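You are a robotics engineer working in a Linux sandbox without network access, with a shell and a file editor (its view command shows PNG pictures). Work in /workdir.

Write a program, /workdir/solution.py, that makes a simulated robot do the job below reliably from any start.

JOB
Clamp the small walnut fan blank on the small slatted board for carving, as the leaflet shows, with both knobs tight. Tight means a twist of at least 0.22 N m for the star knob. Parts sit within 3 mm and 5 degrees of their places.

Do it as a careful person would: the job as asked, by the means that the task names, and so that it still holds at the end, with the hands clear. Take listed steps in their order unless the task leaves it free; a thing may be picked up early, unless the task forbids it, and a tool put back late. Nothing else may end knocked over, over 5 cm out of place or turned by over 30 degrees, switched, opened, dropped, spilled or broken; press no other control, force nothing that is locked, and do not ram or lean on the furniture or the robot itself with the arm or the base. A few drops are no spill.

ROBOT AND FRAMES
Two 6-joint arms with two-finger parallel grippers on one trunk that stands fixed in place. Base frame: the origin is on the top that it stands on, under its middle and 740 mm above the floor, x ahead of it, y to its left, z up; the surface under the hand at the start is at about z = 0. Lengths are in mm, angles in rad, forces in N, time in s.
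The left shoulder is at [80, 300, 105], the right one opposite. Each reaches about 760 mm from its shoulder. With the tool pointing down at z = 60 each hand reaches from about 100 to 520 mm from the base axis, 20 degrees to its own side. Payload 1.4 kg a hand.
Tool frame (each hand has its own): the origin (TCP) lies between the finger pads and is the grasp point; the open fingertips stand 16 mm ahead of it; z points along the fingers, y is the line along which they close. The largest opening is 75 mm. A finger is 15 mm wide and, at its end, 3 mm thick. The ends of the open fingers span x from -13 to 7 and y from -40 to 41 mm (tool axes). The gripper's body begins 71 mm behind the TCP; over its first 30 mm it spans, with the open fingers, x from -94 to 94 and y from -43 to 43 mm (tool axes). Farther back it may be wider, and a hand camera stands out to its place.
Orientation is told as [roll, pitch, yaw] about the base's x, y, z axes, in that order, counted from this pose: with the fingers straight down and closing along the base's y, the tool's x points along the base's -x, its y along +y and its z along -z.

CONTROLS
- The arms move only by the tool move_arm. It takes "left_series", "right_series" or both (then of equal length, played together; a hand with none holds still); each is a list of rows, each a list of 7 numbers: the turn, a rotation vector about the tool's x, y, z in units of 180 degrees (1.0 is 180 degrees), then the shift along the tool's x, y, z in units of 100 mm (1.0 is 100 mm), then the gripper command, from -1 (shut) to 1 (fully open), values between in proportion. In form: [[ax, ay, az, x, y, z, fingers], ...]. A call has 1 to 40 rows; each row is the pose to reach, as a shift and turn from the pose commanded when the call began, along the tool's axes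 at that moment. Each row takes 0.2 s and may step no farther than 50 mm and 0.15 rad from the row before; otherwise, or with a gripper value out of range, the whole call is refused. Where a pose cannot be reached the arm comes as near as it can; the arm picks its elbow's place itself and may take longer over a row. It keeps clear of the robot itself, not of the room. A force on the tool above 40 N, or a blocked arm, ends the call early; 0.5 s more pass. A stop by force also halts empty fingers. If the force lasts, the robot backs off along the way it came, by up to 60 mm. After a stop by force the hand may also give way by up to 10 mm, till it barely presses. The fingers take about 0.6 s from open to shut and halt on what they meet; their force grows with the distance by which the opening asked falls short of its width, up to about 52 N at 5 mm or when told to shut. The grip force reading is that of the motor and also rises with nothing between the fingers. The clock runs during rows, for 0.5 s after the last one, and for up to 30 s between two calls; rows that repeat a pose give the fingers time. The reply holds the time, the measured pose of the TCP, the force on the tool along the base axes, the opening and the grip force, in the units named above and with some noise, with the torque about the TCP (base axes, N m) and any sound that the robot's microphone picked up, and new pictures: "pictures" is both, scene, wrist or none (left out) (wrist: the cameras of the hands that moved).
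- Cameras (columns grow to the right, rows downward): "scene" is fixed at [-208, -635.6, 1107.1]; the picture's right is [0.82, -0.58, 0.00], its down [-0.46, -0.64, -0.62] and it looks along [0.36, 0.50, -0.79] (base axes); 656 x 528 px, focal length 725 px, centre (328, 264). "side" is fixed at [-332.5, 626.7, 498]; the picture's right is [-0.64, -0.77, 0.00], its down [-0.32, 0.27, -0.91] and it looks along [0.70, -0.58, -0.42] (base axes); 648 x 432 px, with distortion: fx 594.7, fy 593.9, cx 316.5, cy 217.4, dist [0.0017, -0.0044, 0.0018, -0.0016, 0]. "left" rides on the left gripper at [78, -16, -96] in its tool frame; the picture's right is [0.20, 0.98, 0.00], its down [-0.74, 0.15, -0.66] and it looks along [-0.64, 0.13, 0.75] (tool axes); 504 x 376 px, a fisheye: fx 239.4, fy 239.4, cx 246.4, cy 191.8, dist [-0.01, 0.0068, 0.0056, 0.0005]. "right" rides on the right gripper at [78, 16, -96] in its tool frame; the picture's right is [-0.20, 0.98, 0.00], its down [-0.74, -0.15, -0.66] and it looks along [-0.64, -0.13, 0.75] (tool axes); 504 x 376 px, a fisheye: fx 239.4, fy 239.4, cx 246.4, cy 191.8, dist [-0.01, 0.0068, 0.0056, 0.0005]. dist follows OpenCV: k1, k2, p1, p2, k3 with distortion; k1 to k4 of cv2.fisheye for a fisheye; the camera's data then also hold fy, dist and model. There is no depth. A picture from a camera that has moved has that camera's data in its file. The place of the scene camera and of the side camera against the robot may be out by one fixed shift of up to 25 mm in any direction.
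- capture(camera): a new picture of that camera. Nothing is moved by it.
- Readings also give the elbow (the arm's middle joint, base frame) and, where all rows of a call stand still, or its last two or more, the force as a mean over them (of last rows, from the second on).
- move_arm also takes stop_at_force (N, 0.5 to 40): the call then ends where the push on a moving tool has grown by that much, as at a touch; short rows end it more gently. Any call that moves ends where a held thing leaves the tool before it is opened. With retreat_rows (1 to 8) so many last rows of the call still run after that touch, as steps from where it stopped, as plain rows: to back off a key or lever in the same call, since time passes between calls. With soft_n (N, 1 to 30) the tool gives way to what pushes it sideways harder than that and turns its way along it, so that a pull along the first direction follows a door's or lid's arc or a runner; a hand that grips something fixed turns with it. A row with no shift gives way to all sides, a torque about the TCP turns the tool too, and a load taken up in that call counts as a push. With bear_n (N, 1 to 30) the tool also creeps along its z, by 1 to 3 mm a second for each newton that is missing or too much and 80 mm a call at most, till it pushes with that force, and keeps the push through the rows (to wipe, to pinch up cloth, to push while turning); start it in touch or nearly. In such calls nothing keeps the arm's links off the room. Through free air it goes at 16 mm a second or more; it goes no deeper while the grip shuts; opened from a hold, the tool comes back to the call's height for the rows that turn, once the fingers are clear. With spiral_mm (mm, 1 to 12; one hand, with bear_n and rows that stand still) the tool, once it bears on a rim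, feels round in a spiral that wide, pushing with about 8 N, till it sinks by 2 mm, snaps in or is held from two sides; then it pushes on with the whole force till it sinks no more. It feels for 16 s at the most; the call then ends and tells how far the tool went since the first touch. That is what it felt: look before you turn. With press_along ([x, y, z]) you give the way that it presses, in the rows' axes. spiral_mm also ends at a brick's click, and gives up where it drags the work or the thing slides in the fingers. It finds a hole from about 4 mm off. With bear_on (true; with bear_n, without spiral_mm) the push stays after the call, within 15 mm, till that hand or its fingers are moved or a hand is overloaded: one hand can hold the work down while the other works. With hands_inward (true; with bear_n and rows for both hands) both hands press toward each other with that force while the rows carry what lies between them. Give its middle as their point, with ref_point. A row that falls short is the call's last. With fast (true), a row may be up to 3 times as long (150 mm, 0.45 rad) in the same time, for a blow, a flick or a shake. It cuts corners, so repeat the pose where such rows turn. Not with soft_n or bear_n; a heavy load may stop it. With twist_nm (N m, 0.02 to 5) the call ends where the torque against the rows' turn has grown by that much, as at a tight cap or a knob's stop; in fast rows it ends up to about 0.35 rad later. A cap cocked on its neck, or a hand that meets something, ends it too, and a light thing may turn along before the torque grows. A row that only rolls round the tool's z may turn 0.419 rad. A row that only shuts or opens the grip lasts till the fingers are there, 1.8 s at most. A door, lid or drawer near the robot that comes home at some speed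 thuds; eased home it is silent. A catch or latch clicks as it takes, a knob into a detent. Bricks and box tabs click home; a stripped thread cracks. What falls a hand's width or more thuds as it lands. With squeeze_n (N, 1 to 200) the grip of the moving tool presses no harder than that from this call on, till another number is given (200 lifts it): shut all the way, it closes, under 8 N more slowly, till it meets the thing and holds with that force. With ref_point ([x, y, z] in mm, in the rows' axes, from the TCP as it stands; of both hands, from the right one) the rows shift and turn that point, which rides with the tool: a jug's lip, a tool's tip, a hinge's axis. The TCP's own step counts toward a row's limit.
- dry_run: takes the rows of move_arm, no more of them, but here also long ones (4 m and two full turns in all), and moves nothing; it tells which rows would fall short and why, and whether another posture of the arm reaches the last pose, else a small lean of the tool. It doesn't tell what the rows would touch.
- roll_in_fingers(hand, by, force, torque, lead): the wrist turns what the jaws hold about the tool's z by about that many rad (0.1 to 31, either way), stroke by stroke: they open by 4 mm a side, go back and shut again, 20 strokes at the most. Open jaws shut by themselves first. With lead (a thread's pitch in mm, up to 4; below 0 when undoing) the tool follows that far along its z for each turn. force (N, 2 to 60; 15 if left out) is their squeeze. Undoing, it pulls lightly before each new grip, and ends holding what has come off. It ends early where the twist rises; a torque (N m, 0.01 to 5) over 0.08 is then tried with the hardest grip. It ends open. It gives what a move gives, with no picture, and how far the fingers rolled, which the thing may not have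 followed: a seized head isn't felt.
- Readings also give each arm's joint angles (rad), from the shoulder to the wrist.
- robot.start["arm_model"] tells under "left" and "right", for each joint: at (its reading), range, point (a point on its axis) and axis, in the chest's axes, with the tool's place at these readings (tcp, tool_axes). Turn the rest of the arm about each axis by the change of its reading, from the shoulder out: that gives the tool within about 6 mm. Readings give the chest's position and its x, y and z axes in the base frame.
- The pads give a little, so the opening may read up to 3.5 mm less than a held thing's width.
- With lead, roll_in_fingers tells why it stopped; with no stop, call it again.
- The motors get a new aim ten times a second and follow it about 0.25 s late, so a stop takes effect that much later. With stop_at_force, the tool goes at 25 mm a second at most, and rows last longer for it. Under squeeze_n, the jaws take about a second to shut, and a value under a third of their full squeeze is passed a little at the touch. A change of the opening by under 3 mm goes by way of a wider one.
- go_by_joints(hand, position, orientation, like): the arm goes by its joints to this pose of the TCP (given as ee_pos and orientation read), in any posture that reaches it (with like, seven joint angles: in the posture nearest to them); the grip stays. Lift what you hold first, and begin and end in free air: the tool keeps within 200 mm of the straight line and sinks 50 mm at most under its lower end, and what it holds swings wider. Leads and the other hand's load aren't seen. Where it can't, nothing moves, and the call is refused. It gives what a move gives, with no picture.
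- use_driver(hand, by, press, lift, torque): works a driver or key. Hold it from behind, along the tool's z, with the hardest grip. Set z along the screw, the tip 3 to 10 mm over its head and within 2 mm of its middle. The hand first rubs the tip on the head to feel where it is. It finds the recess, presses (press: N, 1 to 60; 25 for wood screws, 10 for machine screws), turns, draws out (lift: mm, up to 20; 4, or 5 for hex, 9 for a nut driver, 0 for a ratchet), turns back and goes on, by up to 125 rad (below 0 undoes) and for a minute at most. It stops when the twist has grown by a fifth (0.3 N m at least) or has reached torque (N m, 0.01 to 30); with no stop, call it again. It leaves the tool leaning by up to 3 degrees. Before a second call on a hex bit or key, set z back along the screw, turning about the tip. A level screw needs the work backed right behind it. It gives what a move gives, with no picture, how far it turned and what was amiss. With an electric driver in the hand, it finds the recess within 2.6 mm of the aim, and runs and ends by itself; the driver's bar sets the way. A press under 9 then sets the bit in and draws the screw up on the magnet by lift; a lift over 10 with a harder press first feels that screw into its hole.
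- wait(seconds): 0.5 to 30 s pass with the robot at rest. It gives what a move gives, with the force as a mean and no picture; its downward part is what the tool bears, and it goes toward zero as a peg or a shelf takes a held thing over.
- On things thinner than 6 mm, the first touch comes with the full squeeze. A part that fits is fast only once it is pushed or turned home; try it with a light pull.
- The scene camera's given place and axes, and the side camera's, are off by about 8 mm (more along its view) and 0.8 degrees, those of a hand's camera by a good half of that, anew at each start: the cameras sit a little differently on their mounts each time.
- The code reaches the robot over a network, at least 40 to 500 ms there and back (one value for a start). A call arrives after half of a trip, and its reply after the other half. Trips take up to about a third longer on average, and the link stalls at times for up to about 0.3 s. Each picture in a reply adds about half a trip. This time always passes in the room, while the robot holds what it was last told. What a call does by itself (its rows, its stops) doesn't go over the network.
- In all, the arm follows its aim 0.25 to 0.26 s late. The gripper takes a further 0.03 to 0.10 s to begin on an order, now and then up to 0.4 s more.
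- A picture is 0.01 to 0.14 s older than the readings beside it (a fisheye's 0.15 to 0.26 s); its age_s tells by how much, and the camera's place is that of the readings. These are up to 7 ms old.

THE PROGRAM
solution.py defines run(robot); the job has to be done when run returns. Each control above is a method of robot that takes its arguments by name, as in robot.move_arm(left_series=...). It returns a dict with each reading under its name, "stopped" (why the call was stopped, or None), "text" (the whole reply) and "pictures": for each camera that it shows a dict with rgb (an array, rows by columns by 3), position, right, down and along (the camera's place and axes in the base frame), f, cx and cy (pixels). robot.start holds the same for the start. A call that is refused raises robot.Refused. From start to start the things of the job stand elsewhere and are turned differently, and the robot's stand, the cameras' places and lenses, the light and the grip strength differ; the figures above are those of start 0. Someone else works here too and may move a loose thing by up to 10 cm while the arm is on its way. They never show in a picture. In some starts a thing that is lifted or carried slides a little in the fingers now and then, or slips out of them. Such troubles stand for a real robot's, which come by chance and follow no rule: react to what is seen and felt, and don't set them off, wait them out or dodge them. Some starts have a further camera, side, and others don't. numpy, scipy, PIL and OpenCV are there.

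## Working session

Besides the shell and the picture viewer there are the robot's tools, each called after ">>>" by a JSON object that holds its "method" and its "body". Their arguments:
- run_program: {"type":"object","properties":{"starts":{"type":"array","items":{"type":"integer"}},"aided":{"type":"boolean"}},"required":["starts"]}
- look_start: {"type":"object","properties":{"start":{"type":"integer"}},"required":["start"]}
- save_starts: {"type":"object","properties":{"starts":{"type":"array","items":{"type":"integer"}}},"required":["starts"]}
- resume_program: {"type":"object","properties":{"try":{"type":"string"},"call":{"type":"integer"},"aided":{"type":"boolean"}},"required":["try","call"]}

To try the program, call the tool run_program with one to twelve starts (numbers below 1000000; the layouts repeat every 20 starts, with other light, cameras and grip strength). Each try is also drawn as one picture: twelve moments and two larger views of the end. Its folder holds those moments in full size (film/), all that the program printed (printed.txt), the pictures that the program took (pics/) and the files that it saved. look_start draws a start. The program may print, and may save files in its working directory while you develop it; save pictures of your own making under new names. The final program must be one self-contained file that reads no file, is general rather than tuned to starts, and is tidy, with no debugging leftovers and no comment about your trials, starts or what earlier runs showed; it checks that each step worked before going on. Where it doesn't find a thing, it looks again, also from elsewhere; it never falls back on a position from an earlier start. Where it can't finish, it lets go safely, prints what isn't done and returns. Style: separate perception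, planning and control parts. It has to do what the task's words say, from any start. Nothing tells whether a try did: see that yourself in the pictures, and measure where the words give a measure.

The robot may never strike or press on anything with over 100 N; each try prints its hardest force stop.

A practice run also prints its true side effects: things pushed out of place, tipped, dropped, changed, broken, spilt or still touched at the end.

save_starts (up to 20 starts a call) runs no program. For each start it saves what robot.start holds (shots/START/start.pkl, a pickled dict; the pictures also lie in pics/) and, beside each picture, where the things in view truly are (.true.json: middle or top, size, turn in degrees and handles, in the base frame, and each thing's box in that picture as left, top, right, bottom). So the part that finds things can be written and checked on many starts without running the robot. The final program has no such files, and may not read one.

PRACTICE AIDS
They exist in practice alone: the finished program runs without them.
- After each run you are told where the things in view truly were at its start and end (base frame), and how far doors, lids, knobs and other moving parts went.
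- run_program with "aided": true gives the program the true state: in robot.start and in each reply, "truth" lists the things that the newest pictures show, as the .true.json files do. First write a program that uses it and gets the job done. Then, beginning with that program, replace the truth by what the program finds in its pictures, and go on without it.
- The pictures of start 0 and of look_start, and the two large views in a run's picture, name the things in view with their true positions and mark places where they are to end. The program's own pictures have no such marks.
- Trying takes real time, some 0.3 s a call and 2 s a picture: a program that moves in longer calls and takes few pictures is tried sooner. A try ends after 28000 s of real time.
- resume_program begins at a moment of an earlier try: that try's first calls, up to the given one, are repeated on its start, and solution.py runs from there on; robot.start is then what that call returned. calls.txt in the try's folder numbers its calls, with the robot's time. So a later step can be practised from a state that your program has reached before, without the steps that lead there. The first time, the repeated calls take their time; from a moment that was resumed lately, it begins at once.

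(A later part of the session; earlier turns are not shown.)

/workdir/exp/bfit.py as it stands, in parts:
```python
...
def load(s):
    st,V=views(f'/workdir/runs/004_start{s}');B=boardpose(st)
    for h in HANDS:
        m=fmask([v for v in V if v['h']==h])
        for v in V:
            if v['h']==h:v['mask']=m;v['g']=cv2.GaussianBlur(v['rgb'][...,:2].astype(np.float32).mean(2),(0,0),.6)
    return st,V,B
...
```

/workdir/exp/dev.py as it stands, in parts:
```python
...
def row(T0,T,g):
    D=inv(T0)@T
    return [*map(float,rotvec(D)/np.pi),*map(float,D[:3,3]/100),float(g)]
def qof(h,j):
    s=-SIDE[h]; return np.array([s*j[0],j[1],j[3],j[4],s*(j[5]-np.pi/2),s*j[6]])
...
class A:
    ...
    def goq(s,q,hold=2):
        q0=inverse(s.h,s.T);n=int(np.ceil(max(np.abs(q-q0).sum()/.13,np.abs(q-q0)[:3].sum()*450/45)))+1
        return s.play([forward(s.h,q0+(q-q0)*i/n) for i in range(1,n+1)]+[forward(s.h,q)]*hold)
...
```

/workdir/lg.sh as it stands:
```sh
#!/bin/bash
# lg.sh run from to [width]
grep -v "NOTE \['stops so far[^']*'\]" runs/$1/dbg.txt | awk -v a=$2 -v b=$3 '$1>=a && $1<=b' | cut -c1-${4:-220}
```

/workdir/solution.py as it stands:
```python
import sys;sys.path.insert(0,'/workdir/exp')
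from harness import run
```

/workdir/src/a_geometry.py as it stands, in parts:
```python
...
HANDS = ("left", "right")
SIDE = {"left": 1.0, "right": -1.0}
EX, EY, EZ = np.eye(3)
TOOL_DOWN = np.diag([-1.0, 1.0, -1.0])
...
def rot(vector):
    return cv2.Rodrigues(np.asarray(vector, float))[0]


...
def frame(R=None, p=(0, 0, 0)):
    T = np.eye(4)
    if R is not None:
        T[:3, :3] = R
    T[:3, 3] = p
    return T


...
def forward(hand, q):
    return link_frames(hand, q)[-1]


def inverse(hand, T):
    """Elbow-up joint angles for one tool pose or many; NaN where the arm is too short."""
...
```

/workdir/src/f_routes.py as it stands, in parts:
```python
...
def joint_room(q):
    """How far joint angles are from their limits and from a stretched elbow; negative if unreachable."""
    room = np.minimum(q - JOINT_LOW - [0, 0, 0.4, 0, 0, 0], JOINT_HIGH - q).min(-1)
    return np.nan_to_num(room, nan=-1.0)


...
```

View /workdir/v/m.png

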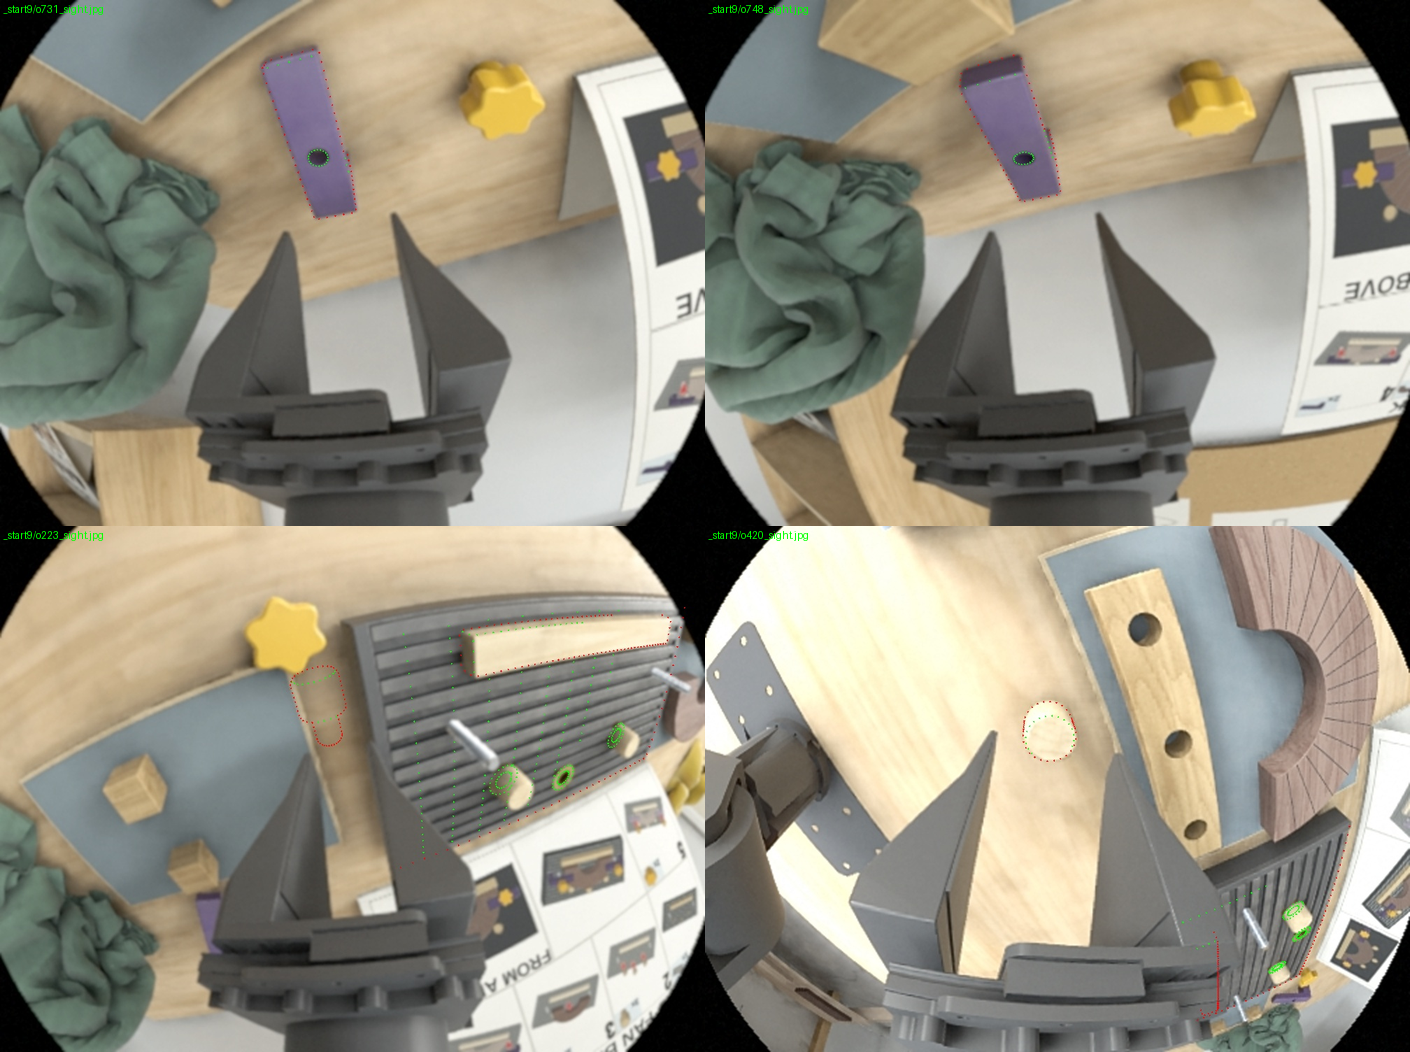

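```bash
cd /workdir && export OMP_NUM_THREADS=1 OPENBLAS_NUM_THREADS=1 && cat > cl.py <<'EOF'
"cl.py run from to hand : calls with rows and readings"
import sys;sys.path[:0]=['/workdir/exp']
from dev import *
L=pickle.load(open(f'/workdir/runs/{sys.argv[1]}/log.pkl','rb'))
for spec in sys.argv[2:]:
  a,b,h=spec.split(',')
  for i in range(int(a),int(b)+1):
    n,k,o=L[i]
    if n=='capture' or 'refused' in o:print(i,n,o.get('refused',''));continue
    rows=k.get(h+'_series')
    print(i,'t%.1f'%o['t'],n[:4],(len(rows),np.round(np.array(rows[-1])*[180,180,180,100,100,100,1],1).tolist()) if rows else '',o[h+'_ee_pos'],np.round(qof(h,o[h+'_joint angles']),3).tolist(),'F',o[h+'_force'],(o['stopped'] or '')[:70])
EOF
python3 cl.py 012_start9 664,676,left 729,733,right; python3 - <<'EOF'
import pickle
L=pickle.load(open('/workdir/runs/012_start9/log.pkl','rb'))
print([k for k in L[433][2]]);print(L[433][2]['text'][-600:])
EOF
```

```text
664 t1160.7 move (1, [0.0, 0.0, 0.0, 0.0, 0.0, 0.0, -1.0]) [415.6, 248.9, 28.7] [-0.176, 0.354, 1.775, 0.897, 0.161, 1.093] F [1.0, 0.1, 0.6] 
665 t1162.8 move (6, [0.2, 0.1, 0.0, -6.0, 0.4, -35.3, -1.0]) [413.0, 249.4, 55.1] [-0.176, 0.337, 1.689, 1.021, 0.159, 1.094] F [-0.5, 0.3, -3.1] 
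666 t1166.0 move (12, [0.7, -1.7, -0.0, -269.0, -140.4, 23.3, -1.0]) [358.8, -47.0, 86.7] [-0.869, 0.742, 0.946, 1.25, 0.08, 0.405] F [0.8, -1.0, -1.0] 
667 t1167.2 wait  [358.8, -46.9, 86.5] [-0.869, 0.742, 0.946, 1.25, 0.08, 0.405] F [0.6, 0.4, -1.7] 
668 capture 
669 t1168.9 move (2, [-0.1, 0.0, -0.6, 2.0, -4.9, 3.1, -1.0]) [353.8, -44.9, 74.6] [-0.874, 0.742, 0.991, 1.225, 0.075, 0.386] F [2.6, -1.9, -1.6] 
670 t1170.1 wait  [353.8, -44.9, 74.7] [-0.874, 0.742, 0.991, 1.227, 0.075, 0.386] F [2.3, -2.2, -1.6] 
671 capture 
672 t1171.5 move (1, [0.0, -0.8, 0.1, -2.4, -0.7, 0.5, -1.0]) [353.7, -48.3, 76.1] [-0.88, 0.731, 1.004, 1.208, 0.075, 0.382] F [0.8, -0.3, -1.9] 
673 t1172.5 move (1, [0.0, -0.3, -0.0, 0.3, 0.3, 4.1, -1.0]) [354.2, -49.2, 72.8] [-0.88, 0.731, 1.019, 1.189, 0.075, 0.382] F [2.7, -4.5, -0.3] 
674 t1174.2 move (5, [0.1, -0.1, -0.0, 1.3, 0.1, 6.2, -1.0]) [354.1, -49.4, 65.8] [-0.878, 0.728, 1.052, 1.159, 0.079, 0.382] F [1.1, -1.4, -1.3] 
675 t1175.7 move (4, [-0.0, 0.0, -0.1, -0.9, 4.9, 0.8, -1.0]) [358.0, -50.0, 69.5] [-0.873, 0.728, 1.037, 1.161, 0.079, 0.387] F [-1.6, 1.6, -2.9] 
676 t1177.4 move (5, [-0.0, -0.0, -0.2, 2.3, 0.4, 6.6, -1.0]) [357.9, -49.1, 63.7] [-0.873, 0.73, 1.059, 1.141, 0.079, 0.387] F [-0.9, -0.4, -1.7] 
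729 t1275.5 move (15, [-10.3, -35.8, -72.0, -216.8, 141.4, -10.7, 0.2]) [478.2, -394.5, 68.6] [-0.216, 0.314, 1.726, 0.581, 0.028, 0.042] F [-5.2, 0.5, -1.8] 
730 t1276.6 wait  [477.8, -395.7, 68.7] [-0.218, 0.314, 1.726, 0.581, 0.028, 0.042] F [-0.8, -0.2, -0.7] 
731 capture 
732 t1278.3 move (3, [0.3, -0.0, 0.1, 5.1, -1.2, 14.0, 0.2]) [482.3, -398.6, 56.1] [-0.222, 0.342, 1.742, 0.534, 0.031, 0.042] F [-0.1, 1.3, 1.6] 
733 t1279.7 move (3, [-0.6, -0.6, -0.1, -9.5, 2.6, -10.8, 0.2]) [483.9, -397.6, 63.3] [-0.22, 0.34, 1.712, 0.567, 0.029, 0.044] F [-0.3, -0.4, -1.1] 
['stopped', 'text', 't', 'left_ee_pos', 'left_orientation', 'left_force', 'left_moment', 'left_gripper_width', 'left_gripper_force', 'left_joint angles', 'left_elbow', 'left hand out of reach, approached as far as the arm can', 'right_ee_pos', 'right_orientation', 'right_force', 'right_moment', 'right_gripper_width', 'right_gripper_force', 'right_joint angles', 'right_elbow', "left joints allow a turn about the tool's z of", 'chest position', 'chest axes', 'truth', 'pictures']

left hand out of reach, approached as far as the arm can: row 14 (row 14: the arm would meet the robot's body; short by 3.0 mm and 0.105 rad)
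right_ee_pos: [276.6, -390.9, 274.9]
right_orientation: [0.003, -0.546, -0.4]
right_force: [-0.2, -0.1, -0.5]
right_moment: [-0.01, -0.02, 0.01]
right_gripper_width: 75.0
right_gripper_force: 0.1
right_joint angles: [-0.4, -0.3, 0.0, 1.496, 1.401, 1.567, -0.002]
right_elbow: [5.9, -277.2, 357.2]
left joints allow a turn about the tool's z of: [1.396, 0.0]
chest position: [-0.1, -0.1, 105.1]
chest axes: [[1.0, 0.0, 0.0], [0.0, 1.0, 0.0], [0.0, 0.0, 1.0]]
```

```bash
cd /workdir && ./lg.sh 012_start5 0 2000 200 | grep -E 'PLAN|MISHAP|FOUND|SURVEY|ANYWHERE|NOTE|END' | head -60; echo; ./lg.sh 012_start0 0 2000 200 | grep -E 'PLAN|MISHAP|FOUND|SURVEY|ANYWHERE|NOTE|END' | head -24
```

```text
80 t137 SURVEY [350.1 29.6] -90.1 4 ['[398.9 320.4 19.8]', '[213.8 48.0 19.0]', '[216.8 131.3 19.0]', False, '[197.7 -195.0 7.9]', '[473.2 -115.1 7.9]', '[401.9 -203.5 22.1]', '[218.1 -308.5 13.1]']
80 t137 PLAN bench dog left goal 1 cost0.9 g [0.0 0.0 37.0] [0.0 0.0 -1.0] w 24 46.0 from [216.8 131.3 19.0] T0 y-25 to [384.7 99.0 28.0] T0 y-135
105 t189 PLAN bench dog left goal 0 cost0.9 g [0.0 0.0 37.0] [0.0 0.0 -1.0] w 24 46.0 from [213.8 48.0 19.0] T0 y-162 to [408.5 29.5 28.0] T0 y-150
133 t226 ANYWHERE
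188 t312   NOTE ["left hand out of reach, approached as far as the arm can: row 3 (row 3: the arm would meet the robot's body; short by 7.0 mm and 0.052 rad)"]
190 t313 FOUND bench dog [171.1 218.9 12.0] T90 y-76 err[0.1 0.9 -0.0] T90 y138
190 t313 PLAN bench dog left goal None cost8.6 g [-9.0 0.0 28.0] [1.0 0.0 -0.0] w 24 46.0 from [171.1 218.9 12.0] T90 y-76 to [110.0 70.0 12.0] T89 y-30
204 t344   NOTE ["left hand out of reach, approached as far as the arm can: row 2 (row 2: the arm would meet the robot's body; short by 5.0 mm and 0.035 rad)"]
205 t345   NOTE ["left hand out of reach, approached as far as the arm can: row 2 (row 2: the arm would meet the robot's body; short by 7.0 mm and 0.017 rad)"]
206 t347   NOTE ["left hand out of reach, approached as far as the arm can: row 2 (row 2: the arm would meet the robot's body; short by 6.0 mm and 0.0 rad)"]
208 t349   NOTE ["left hand out of reach, approached as far as the arm can: row 4 (row 4: the arm would meet the robot's body; short by 11.0 mm and 0.07 rad)"]
209 t350   NOTE ["left hand out of reach, approached as far as the arm can: row 1 (row 1: the arm would meet the robot's body; short by 3.0 mm and 0.017 rad)"]
209 t350 MISHAP no free way for the left arm
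209 t350 ANYWHERE
255 t420   NOTE ["left hand out of reach, approached as far as the arm can: row 11 (row 11: the arm would meet the robot's body; short by 5.0 mm and 0.017 rad)"]
264 t436   NOTE ["left hand out of reach, approached as far as the arm can: row 21 (row 21: the arm would meet the robot's body; short by 1.0 mm and 0.087 rad)"]
266 t437 FOUND bench dog [111.2 117.1 12.0] T90 y-30 err[-1.8 0.1 0.0] T90 y-128
266 t437 PLAN bench dog right goal 0 cost3.8 g [-10.4 0.0 38.0] [0.9 0.0 -0.5] w 24 46.0 from [111.2 117.1 12.0] T90 y-30 to [384.4 -40.0 28.0] T0 y119
311 t536 PLAN fan blank left goal 0 cost1.8 g [-29.3 65.9 20.8] [0.0 0.0 -1.0] w 58 75.0 from [398.9 320.4 19.8] T0 y-90 to [345.6 29.6 37.8] T0 y-90
317 t548   NOTE ['stops so far: 1, the hardest at 42 N', 'stopped in row 3 (left hand): the force on the tool passed its limit at 42 N (the readings are from after the stop); the commanded pose is now
317 t548 MISHAP stopped in row 3 (left hand): the force on the tool passed its limit at 42 N (the readings are from after the stop); the commanded pose is now the measured one
331 t577 FOUND fan blank [398.2 320.5 19.8] T0 y-90 err[0.2 0.5 -0.2] T0 y-90
331 t577 PLAN fan blank left goal 0 cost2.9 g [19.9 69.4 20.8] [0.0 0.0 -1.0] w 58 75.0 from [398.2 320.5 19.8] T0 y-90 to [345.6 29.6 37.8] T0 y-90
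369 t656 PLAN clamp right goal 1 cost1.2 g [-4.5 0.0 35.8] [0.5 0.0 -0.9] w 22 44.0 from [197.7 -195.0 7.9] T18 y-150 to [326.8 -78.6 43.8] T0 y89
401 t706 PLAN clamp right goal None cost5.9 g [-3.1 0.0 36.5] [0.3 0.0 -0.9] w 22 44.0 from [473.2 -115.1 7.9] T18 y97 to [180.0 -50.0 7.9] T18 y180
431 t766 FOUND clamp [179.9 -50.3 7.9] T18 y-179 err[-0.1 -0.3 -0.1] T18 y-180
431 t766 PLAN clamp left goal 0 cost0.9 g [-13.7 0.0 31.9] [0.2 0.0 -1.0] w 22 44.0 from [179.9 -50.3 7.9] T18 y-179 to [327.2 137.8 43.8] T0 y-90
466 t834 PLAN star knob right goal 1 cost0.5 g [-0.7 0.0 23.4] [0.2 0.0 -1.0] w 32 54.0 from [401.9 -203.5 22.1] T0 y53 to [326.8 -83.6 73.8] T0 y89
471 t849 MISHAP the fingers met something beside the star knob
484 t872 FOUND star knob [401.8 -203.4 22.1] T0 y-5 err[0.8 -1.4 0.1] T0 y-6
484 t872 PLAN star knob right goal 1 cost0.5 g [-0.7 0.0 23.4] [0.2 0.0 -1.0] w 32 54.0 from [401.8 -203.4 22.1] T0 y-65 to [326.8 -83.6 73.8] T0 y89
613 t1118 PLAN star knob right goal None cost13.8 g [0.0 6.0 -5.4] [0.0 -0.5 0.9] w 18.2 40.2 from [218.1 -308.5 13.1] T180 y-18 to [180.0 -50.0 18.3] T100 y-150
643 t1185 FOUND star knob [177.9 -50.2 16.4] T90 y31 err[-0.1 -0.2 0.4] T90 y30
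643 t1185 PLAN star knob left goal None cost6.7 g [0.0 -6.9 25.3] [0.0 0.8 -0.6] w 36.6 58.6 from [177.9 -50.2 16.4] T90 y31 to [110.0 70.0 15.2] T16 y119
672 t1240   NOTE ["left hand out of reach, approached as far as the arm can: row 12 (row 12: the arm would meet the robot's body; short by 2.0 mm and 0.087 rad)", 'stops so far: 1, the hardest at 42 N
674 t1242 FOUND star knob [113.5 71.8 13.1] T0 y0 err[-0.5 -0.2 0.1] T0 y120
674 t1242 PLAN star knob left goal 0 cost0.5 g [0.0 0.0 23.5] [0.0 0.0 -1.0] w 32 54.0 from [113.5 71.8 13.1] T0 y-60 to [327.2 142.8 73.8] T0 y-90
675 t1245   NOTE ["left hand out of reach, approached as far as the arm can: row 1 (row 1: the arm would meet the robot's body; short by 14.0 mm and 0.035 rad)", 'stops so far: 1, the hardest at 42 N'
678 t1248   NOTE ["left hand out of reach, approached as far as the arm can: row 1 (row 1: the arm would meet the robot's body; short by 3.0 mm and 0.0 rad)", 'stops so far: 1, the hardest at 42 N']
678 t1248 MISHAP the fingers met something beside the star knob
678 t1248 MISHAP no free way for the left arm
678 t1248 ANYWHERE
679 t1249   NOTE ["left hand out of reach, approached as far as the arm can: row 1 (row 1: the arm would meet the robot's body; short by 13.0 mm and 0.035 rad)", 'stops so far: 1, the hardest at 42 N'
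683 t1254   NOTE ["left hand out of reach, approached as far as the arm can: row 4 (row 4: the arm would meet the robot's body; short by 30.0 mm and 0.087 rad)", 'stops so far: 1, the hardest at 42 N'
686 t1257   NOTE ["left hand out of reach, approached as far as the arm can: row 1 (row 1: the arm would meet the robot's body; short by 12.0 mm and 0.035 rad)", 'stops so far: 1, the hardest at 42 N'
689 t1260   NOTE ["left hand out of reach, approached as far as the arm can: row 1 (row 1: the arm would meet the robot's body; short by 12.0 mm and 0.035 rad)", 'stops so far: 1, the hardest at 42 N'
692 t1263   NOTE ["left hand out of reach, approached as far as the arm can: row 5 (row 5: the arm would meet the robot's body; short by 20.0 mm and 0.052 rad)", 'stops so far: 1, the hardest at 42 N'
695 t1266   NOTE ["left hand out of reach, approached as far as the arm can: row 2 (row 2: the arm would meet the robot's body; short by 7.0 mm and 0.052 rad)", 'stops so far: 1, the hardest at 42 N']
698 t1269   NOTE ["left hand out of reach, approached as far as the arm can: row 1 (row 1: the arm would meet the robot's body; short by 6.0 mm and 0.035 rad)", 'stops so far: 1, the hardest at 42 N']
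724 t1307   NOTE ['left hand out of reach, approached as far as the arm can: row 11 (row 11: joint 1 at its end (1 is at the shoulder); short by 10.0 mm and 0.017 rad)', 'stops so far: 1, the hardest 
733 t1323   NOTE ['left hand out of reach, approached as far as the arm can: row 21 (row 21: joint 1 at its end (1 is at the shoulder); short by 6.0 mm and 0.122 rad)', 'stops so far: 1, the hardest a
735 t1324 MISHAP no free way for the left arm
735 t1324 ANYWHERE
736 t1329   NOTE ["left hand out of reach, approached as far as the arm can: row 10 (row 10: the arm would meet the robot's body; short by 8.0 mm and 0.07 rad)", 'stops so far: 1, the hardest at 42 N'
737 t1331   NOTE ['stops so far: 2, the hardest at 53 N', 'stopped in row 5 (left hand): the force on the tool passed its limit at 53 N (the readings are from after the stop); the commanded pose is no
737 t1331 MISHAP stopped in row 5 (left hand): the force on the tool passed its limit at 53 N (the readings are from after the stop); the commanded pose is now the measured one
737 t1331 ANYWHERE
737 t1331 MISHAP no free way for the left arm
737 t1331 ANYWHERE
737 t1331 MISHAP no free way for the left arm

80 t127 SURVEY [349.3 30.0] -90.3 4 ['[399.6 320.4 19.8]', '[195.5 376.5 19.0]', '[248.3 253.3 19.0]', '[216.0 135.1 19.0]', '[200.7 -174.7 7.9]', False, '[381.1 -228.1 22.1]', '[233.5 -319.9 13.1]']
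80 t127 PLAN bench dog left goal 1 cost0.9 g [0.0 0.0 37.0] [0.0 0.0 -1.0] w 24 46.0 from [216.0 135.1 19.0] T0 y5 to [384.0 99.4 28.0] T0 y74
105 t173 PLAN bench dog left goal 0 cost1.0 g [1.6 0.0 36.9] [-0.2 0.0 -1.0] w 24 46.0 from [195.5 376.5 19.0] T0 y128 to [407.7 29.8 28.0] T0 y-150
131 t211 PLAN bench dog left goal 0 cost1.3 g [-3.1 0.0 40.5] [0.3 0.0 -0.9] w 24 46.0 from [248.3 253.3 19.0] T0 y0 to [383.4 -39.6 28.0] T0 y-45
159 t248 PLAN fan blank left goal 0 cost2.0 g [29.3 65.9 20.8] [0.0 0.0 -1.0] w 58 75.0 from [399.6 320.4 19.8] T0 y-90 to [344.8 30.1 37.8] T0 y-90
169 t264   NOTE ['stopped in row 6 (left hand): the held thing left the tool; the commanded pose is now the measured one']
169 t264 MISHAP stopped in row 6 (left hand): the held thing left the tool; the commanded pose is now the measured one
184 t287 FOUND fan blank [396.6 317.2 19.8] T0 y-89 err[1.6 0.2 -0.2] T0 y-89
184 t287 PLAN fan blank left goal 0 cost2.0 g [29.3 65.9 20.8] [0.0 0.0 -1.0] w 58 75.0 from [396.6 317.2 19.8] T0 y-89 to [344.8 30.1 37.8] T0 y-90
220 t342 PLAN clamp right goal 1 cost1.1 g [-1.6 0.0 36.9] [0.2 0.0 -1.0] w 22 44.0 from [200.7 -174.7 7.9] T18 y167 to [325.7 -78.0 43.8] T0 y89
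249 t388 ANYWHERE
423 t722 FOUND clamp [398.7 -307.4 19.8] T90 y153 err[-1.3 -2.4 -0.2] T90 y156
423 t722 PLAN clamp left goal 0 costinf g [-27.0 0.0 24.0] [0.0 0.0 1.0] w 22 44.0 from [398.7 -307.4 19.8] T90 y153 to [326.7 138.4 43.8] T0 y-90
423 t722 MISHAP no way to get hold of the clamp
435 t748 FOUND clamp [401.6 -307.1 19.8] T90 y155 err[1.6 -2.1 -0.2] T90 y156
435 t748 PLAN clamp left goal 0 costinf g [-27.0 0.0 24.0] [0.0 0.0 1.0] w 22 44.0 from [401.6 -307.1 19.8] T90 y155 to [326.7 138.4 43.8] T0 y-90
435 t748 MISHAP no way to get hold of the clamp
447 t775 FOUND clamp [401.6 -306.7 19.8] T90 y155 err[1.6 -1.7 -0.2] T90 y156
447 t775 PLAN clamp left goal 0 costinf g [-27.0 0.0 24.0] [0.0 0.0 1.0] w 22 44.0 from [401.6 -306.7 19.8] T90 y155 to [326.7 138.4 43.8] T0 y-90
447 t775 MISHAP no way to get hold of the clamp
459 t802 FOUND clamp [401.8 -306.8 19.8] T90 y155 err[1.8 -1.8 -0.2] T90 y156
459 t802 PLAN clamp left goal 0 costinf g [-27.0 0.0 24.0] [0.0 0.0 1.0] w 22 44.0 from [401.8 -306.8 19.8] T90 y155 to [326.7 138.4 43.8] T0 y-90
459 t802 MISHAP no way to get hold of the clamp
471 t830 FOUND clamp [401.7 -306.5 19.8] T90 y155 err[1.7 -1.5 -0.2] T90 y156
```

```bash
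cd /workdir && export OMP_NUM_THREADS=1 OPENBLAS_NUM_THREADS=1 && python3 cl.py 012_start5 311,319,left 469,472,right; ./lg.sh 012_start5 311 318 200 | grep -v ident;  ./lg.sh 012_start5 266 311 160 | grep -v ident; grep -n "^31[4-8]" runs/012_start5/calls.txt | cut -c1-200
```

```text
311 capture 
312 t540.0 move  [109.9, 495.7, 213.5] [1.161, -0.361, 1.768, 1.382, -0.174, 0.084] F [0.3, -0.3, 0.5] 
313 t543.8 move (15, [22.7, 22.5, 87.8, 12.3, -90.7, 235.0, 1.0]) [160.9, 546.4, 20.6] [0.86, 0.274, 2.046, 1.018, -0.274, 1.197] F [-0.1, -5.4, 25.8] 
314 t545.1 wait  [160.8, 546.4, 20.7] [0.859, 0.276, 2.046, 1.019, -0.276, 1.197] F [-0.7, -4.9, 26.1] 
315 capture 
316 t547.0 move (3, [0.1, -0.5, -0.1, -0.3, -1.4, 14.2, 1.0]) [158.8, 545.1, 17.7] [0.857, 0.284, 2.054, 1.014, -0.284, 1.203] F [1.4, -7.6, 30.9] 
317 t548.4 move (3, [1.3, -0.1, 0.1, -4.0, -1.6, 16.5, 1.0]) [155.1, 545.4, 25.8] [0.848, 0.272, 2.049, 1.04, -0.317, 1.19] F [0.8, -0.8, 0.9] stopped in row 3 (left hand): the force on the tool passed its limit a
318 t550.4 move (6, [0.0, 0.0, 0.0, 11.1, -2.7, -28.1, 1.0]) [156.4, 545.6, 44.9] [0.857, 0.237, 2.002, 1.119, -0.298, 1.203] F [2.1, 0.6, -1.2] 
319 t551.6 go_b  [155.1, 544.9, 54.3] [0.85, 0.223, 1.984, 1.157, -0.312, 1.194] F [1.4, 2.7, -0.7] 
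469 t846.8 wait  [400.9, -200.6, 71.3] [0.309, 0.323, 1.646, 1.014, -0.091, -0.579] F [0.1, -0.3, 0.1] 
470 capture 
471 t848.6 move (3, [0.0, -0.0, -0.4, 1.5, 1.7, 14.1, 0.4]) [401.7, -198.7, 57.4] [0.314, 0.333, 1.688, 0.956, -0.091, -0.579] F [2.5, 0.4, 1.6] 
472 t850.0 move (3, [0.2, -0.5, 0.4, -3.9, 0.2, -9.2, 0.4]) [400.4, -198.1, 61.4] [0.316, 0.332, 1.674, 0.979, -0.093, -0.578] F [-0.3, 0.3, -1.7] 
311 t536    anchor True [-0.7 -0.4 -0.4]
311 t536   check bench dog 3 q0.66/98 moved [-1.9 -1.3 2.1] [383.2 -39.4 28.5] T4 y120 err[-1.8 -0.4 0.5] T0 y-52
311 t536    inplace True [-0.5 -1.2 0.5] [-1.2 -6.2 -149.6]
311 t536 PLAN fan blank left goal 0 cost1.8 g [-29.3 65.9 20.8] [0.0 0.0 -1.0] w 58 75.0 from [398.9 320.4 19.8] T0 y-90 to [345.6 29.6 37.8] T0 y-90
315 t545   sight fan blank 1 q0.92/54 moved [-0.6 -0.1 -0.0] [398.2 320.3 19.8] T0 y-89 err[0.2 0.3 -0.2] T0 y-90
316 t547     steer [-249.2 189.0 -35.0]
317 t548   NOTE ['stops so far: 1, the hardest at 42 N', 'stopped in row 3 (left hand): the force on the tool passed its limit at 42 N (the readings are from after the stop); the commanded pose is now
317 t548 MISHAP stopped in row 3 (left hand): the force on the tool passed its limit at 42 N (the readings are from after the stop); the commanded pose is now the measured one
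266 t437 FOUND bench dog [111.2 117.1 12.0] T90 y-30 err[-1.8 0.1 0.0] T90 y-128
266 t437    inplace False [-156.6 -273.5 -16.0] [-39.5 83.6 39.5]
266 t437 PLAN bench dog right goal 0 cost3.8 g [-10.4 0.0 38.0] [0.9 0.0 -0.5] w 24 46.0 from [111.2 117.1 12.0] T90 y-30 to [384.4 -40.0 28.0] T0 y119
270 t452   sight bench dog 1 q0.62/39 moved [-0.2 -0.5 -0.4] [110.9 116.6 11.6] T89 y-35 err[-2.1 -0.4 -0.4] T90 y-128
271 t454     steer [1.5 0.5 2.6]
272 t456     steer [1.3 -0.6 -0.3]
273 t457     steer [-1.2 -0.7 0.8]
275 t458   sight bench dog 2 q0.64/80 moved [0.1 0.3 -0.6] [111.1 116.9 11.0] T89 y-29 err[-1.9 -0.1 -1.0] T90 y-128
276 t460   gripped F[-0.6 0.1 0.6] w22.3
280 t470    anchor True [1.6 -0.0 0.3]
280 t470   inhand q0.69/30 [0.8 -0.2 0.5 0.1 -0.8 -0.1] [385.4 -41.1 64.0] T0 y119 err[-0.6 0.9 -0.0] T2 y-53
281 t472     steer [0.7 -1.7 2.8]
283 t473    anchor True [1.9 0.0 0.2]
283 t473   inhand q0.63/27 [-0.3 -0.1 0.4 0.0 -0.7 -0.1] [385.1 -41.0 62.9] T0 y119 err[-0.9 1.0 0.9] T2 y-53
284 t475     steer [2.5 -0.8 1.9]
285 t476     steer [-0.8 0.6 -1.5]
287 t478     steer [0.2 1.6 -0.9]
288 t479     steer [-0.6 1.2 0.7]
290 t482     steer [-1.3 0.3 0.3]
291 t483     steer [-1.2 -0.1 1.0]
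292 t484     at [-0.9 0.2 25.6] F[-3.2 -0.2 -1.6] w22.2
293 t486     at [1.7 0.4 18.5] F[2.4 0.3 1.3] w22.2
294 t506   SPIRAL F[2.0 -1.4 8.4] w22.2 ['the right tool went since the first touch: [-0.1, -0.2, -0.4]']
294 t506     at [-0.2 4.6 -0.6] F[2.0 -1.4 8.4] w22.2
295 t507     at [0.7 2.2 -2.1] F[-3.4 -1.9 8.9] w22.2
295 t507   home True
300 t513    anchor False [2.1 -0.0 0.2]
300 t513   check bench dog 1 q0.34/21 moved [-0.7 -0.2 1.4] [384.3 -38.4 27.7] T1 y119 err[-0.7 0.6 -0.3] T0 y-52
305 t522    anchor True [-0.1 1.5 0.0]
308 t531    anchor True [1.7 0.1 1.6]
311 t536    anchor True [-0.7 -0.4 -0.4]
311 t536   check bench dog 3 q0.66/98 moved [-1.9 -1.3 2.1] [383.2 -39.4 28.5] T4 y120 err[-1.8 -0.4 0.5] T0 y-52
311 t536    inplace True [-0.5 -1.2 0.5] [-1.2 -6.2 -149.6]
311 t536 PLAN fan blank left goal 0 cost1.8 g [-29.3 65.9 20.8] [0.0 0.0 -1.0] w 58 75.0 from [398.9 320.4 19.8] T0 y-90 to [345.6 29.6 37.8] T0 y-90
314:314 545.1 s wait
315:315 545.4 s capture
316:316 547.0 s move_arm
317:317 548.4 s move_arm
318:318 550.4 s move_arm
```

```bash
cd /workdir
cat > exp/e3.py <<'EOF'
import sys;sys.path[:0]=['/workdir/src','/workdir/exp']
from dev import *
from f_routes import joint_room
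def run(robot):
    rng=np.random.default_rng(int(abs(robot.start['left_ee_pos'][0])*100));out=[]
    arms={h:A(robot,h) for h in HANDS}
    for h,a in arms.items():a.goq(np.array([.4*SIDE[h],-.3,1.5,1.4,0,0]),0)
    t0=time.time()
    while len(out)<900 and time.time()-t0<600:
        h=HANDS[len(out)%2];a=arms[h]
        p=np.array([rng.uniform(40,300),SIDE[h]*rng.uniform(-250,560),rng.uniform(10,170)])
        ax=rng.uniform(0,6.28);R=rot(np.array([np.cos(ax),np.sin(ax),0])*rng.uniform(0,1.25))@rot(EZ*rng.uniform(0,6.28))@TOOL_DOWN
        q=inverse(h,frame(R,p))
        if joint_room(q)<.02:continue
        q0=inverse(h,a.T);Q=np.linspace(q0,q,41)[1:]
        try:o=robot.dry_run(**{h+'_series':[row(a.T,forward(h,x),1) for x in Q]})
        except robot.Refused as e:o={'text':'REFUSED '+str(e)}
        out.append((h,Q,o['text']))
    pickle.dump(out,open('dry.pkl','wb'))
    print(len(out),time.time()-t0)
    for _,_,t in out[:6]:print(t[:400])
EOF
echo "import sys;sys.path.insert(0,'/workdir/exp')
from e3 import run" > solution.py
```

```text
(no output)
```

>>> {"method": "run_program", "body": {"starts": [0,5], "aided": true}}

```text
start 0: the program ran to its end; ended at 150 s after 904 calls; force stops 0; side effects: none; picture: runs/013_start0/film.png
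truly, at the start (base frame, mm): small slatted board middle [350.0, 30.0, 34.0], turned -90.0 degrees; small walnut fan blank middle [398.0, 320.0, 20.0], turned -90.0 degrees; pine bench dog middle [247.0, 252.0, 19.0], turned 138.0 degrees; pine bench dog middle [194.0, 375.0, 19.0], turned -38.0 degrees; pine bench dog middle [216.0, 134.0, 19.0], turned -46.0 degrees; hold-down clamp middle [400.0, -305.0, 20.0], turned 156.0 degrees; hold-down clamp middle [202.0, -174.0, 8.0], turned 168.0 degrees; star knob middle [233.0, -318.0, 13.0], turned 64.0 degrees; star knob middle [382.0, -228.0, 22.0], turned -114.0 degrees; blank board middle [360.0, 320.0, 14.0], turned -90.0 degrees; clamp board middle [353.0, -259.0, 16.0], turned -92.0 degrees; green t-shirt middle [408.0, -460.0, 44.0], its own corners (two of the hem, then the upper outer ends) [[400.0, -366.0, 3.0], [427.0, -470.0, 2.0], [279.0, -379.0, 12.0], [467.0, -391.0, 1.0]], the middle of its top edge [376.0, -570.0, 4.0], 12% lying open; blue duster middle [284.0, 524.0, 15.0], its own corners [[260.0, 517.0, 6.0], [215.0, 492.0, 1.0], [394.0, 495.0, 1.0], [390.0, 620.0, 1.0]], 35% lying open; yellow duster middle [601.0, 471.0, 17.0], its own corners [[516.0, 501.0, 1.0], [499.0, 463.0, 1.0], [676.0, 467.0, 1.0], [649.0, 538.0, 3.0]], 29% lying open; clamping leaflet middle [600.0, 76.0, 133.0], turned -89.0 degrees
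truly, at the end (base frame, mm): small slatted board middle [350.0, 30.0, 34.0], turned -90.0 degrees; small walnut fan blank middle [398.0, 320.0, 20.0], turned -90.0 degrees; pine bench dog middle [247.0, 252.0, 19.0], turned 138.0 degrees; pine bench dog middle [194.0, 375.0, 19.0], turned -38.0 degrees; pine bench dog middle [216.0, 134.0, 19.0], turned -46.0 degrees; hold-down clamp middle [400.0, -305.0, 20.0], turned 156.0 degrees; hold-down clamp middle [202.0, -174.0, 8.0], turned 168.0 degrees; star knob middle [233.0, -318.0, 13.0], turned 64.0 degrees; star knob middle [382.0, -228.0, 22.0], turned -114.0 degrees; green t-shirt middle [408.0, -460.0, 44.0], its own corners (two of the hem, then the upper outer ends) [[400.0, -366.0, 3.0], [427.0, -470.0, 2.0], [279.0, -379.0, 12.0], [467.0, -391.0, 1.0]], the middle of its top edge [376.0, -570.0, 4.0], 12% lying open; blank board middle [360.0, 320.0, 14.0], turned -90.0 degrees; blue duster middle [284.0, 524.0, 15.0], its own corners [[260.0, 517.0, 6.0], [215.0, 492.0, 1.0], [394.0, 495.0, 1.0], [390.0, 620.0, 1.0]], 35% lying open; clamp board middle [353.0, -259.0, 16.0], turned -92.0 degrees; yellow duster middle [601.0, 471.0, 17.0], its own corners [[516.0, 501.0, 1.0], [499.0, 463.0, 1.0], [676.0, 467.0, 1.0], [649.0, 538.0, 3.0]], 29% lying open
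900 332.4921443462372
left hand would fall short: row 36, 37, 38, 39, 40 (row 36: joint 4 at its end (1 is at the shoulder); short by 18.0 mm and 4.485 rad; no clear posture reaches the last pose from here; it does with the tool turned by [0.419, 0.297, 0.087] rad about the base axes)
every row is in reach
every row is in reach
every row is in reach
every row is in reach
every row is in reach

start 5: the program ran to its end; ended at 278 s after 904 calls; force stops 0; side effects: none; picture: runs/013_start5/film.png
truly, at the start (base frame, mm): small slatted board middle [350.0, 30.0, 34.0], turned -90.0 degrees; small walnut fan blank middle [398.0, 320.0, 20.0], turned -90.0 degrees; pine bench dog middle [171.0, 218.0, 12.0], turned 138.0 degrees; pine bench dog middle [217.0, 131.0, 19.0], turned -124.0 degrees; pine bench dog middle [214.0, 48.0, 19.0], turned -34.0 degrees; hold-down clamp middle [198.0, -194.0, 8.0], turned -151.0 degrees; hold-down clamp middle [472.0, -114.0, 8.0], turned 97.0 degrees; star knob middle [218.0, -307.0, 13.0], turned 161.0 degrees; star knob middle [401.0, -202.0, 22.0], turned -6.0 degrees; blank board middle [360.0, 320.0, 14.0], turned -90.0 degrees; clamp board middle [356.0, -254.0, 16.0], turned -86.0 degrees; green t-shirt middle [408.0, -460.0, 44.0], its own corners (two of the hem, then the upper outer ends) [[400.0, -366.0, 3.0], [427.0, -470.0, 2.0], [279.0, -379.0, 12.0], [467.0, -391.0, 1.0]], the middle of its top edge [376.0, -570.0, 4.0], 12% lying open; clamping leaflet middle [605.0, 156.0, 133.0], turned -91.0 degrees; blue duster middle [284.0, 524.0, 15.0], its own corners [[260.0, 517.0, 6.0], [215.0, 492.0, 1.0], [394.0, 495.0, 1.0], [390.0, 620.0, 1.0]], 35% lying open; yellow duster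 middle [601.0, 471.0, 17.0], its own corners [[516.0, 501.0, 1.0], [499.0, 463.0, 1.0], [676.0, 467.0, 1.0], [649.0, 538.0, 3.0]], 29% lying open; folded green t-shirt middle [474.0, -384.0, -271.0], turned -89.0 degrees
truly, at the end (base frame, mm): small slatted board middle [350.0, 30.0, 34.0], turned -90.0 degrees; small walnut fan blank middle [398.0, 320.0, 20.0], turned -90.0 degrees; pine bench dog middle [171.0, 218.0, 12.0], turned 138.0 degrees; pine bench dog middle [217.0, 131.0, 19.0], turned -124.0 degrees; pine bench dog middle [214.0, 48.0, 19.0], turned -34.0 degrees; hold-down clamp middle [198.0, -194.0, 8.0], turned -151.0 degrees; hold-down clamp middle [472.0, -114.0, 8.0], turned 97.0 degrees; star knob middle [218.0, -307.0, 13.0], turned 161.0 degrees; star knob middle [401.0, -202.0, 22.0], turned -6.0 degrees; green t-shirt middle [408.0, -460.0, 44.0], its own corners (two of the hem, then the upper outer ends) [[400.0, -366.0, 3.0], [427.0, -470.0, 2.0], [279.0, -379.0, 12.0], [467.0, -391.0, 1.0]], the middle of its top edge [376.0, -570.0, 4.0], 12% lying open; blank board middle [360.0, 320.0, 14.0], turned -90.0 degrees; blue duster middle [284.0, 524.0, 15.0], its own corners [[260.0, 517.0, 6.0], [215.0, 492.0, 1.0], [394.0, 495.0, 1.0], [390.0, 620.0, 1.0]], 35% lying open; clamp board middle [356.0, -254.0, 16.0], turned -86.0 degrees; yellow duster middle [601.0, 471.0, 17.0], its own corners [[516.0, 501.0, 1.0], [499.0, 463.0, 1.0], [676.0, 467.0, 1.0], [649.0, 538.0, 3.0]], 29% lying open; clamping leaflet middle [605.0, 156.0, 133.0], turned -91.0 degrees
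900 416.06564712524414
every row is in reach
every row is in reach
every row is in reach
every row is in reach
every row is in reach
right hand would fall short: row 27, 28, 29, 30, 31, 32, 33, 34, 35, 36, 37, 38, 39, 40 (row 27: the arm would meet the robot's body; short by 7.0 mm and 0.017 rad; no clear posture reaches the last pose from here)
```

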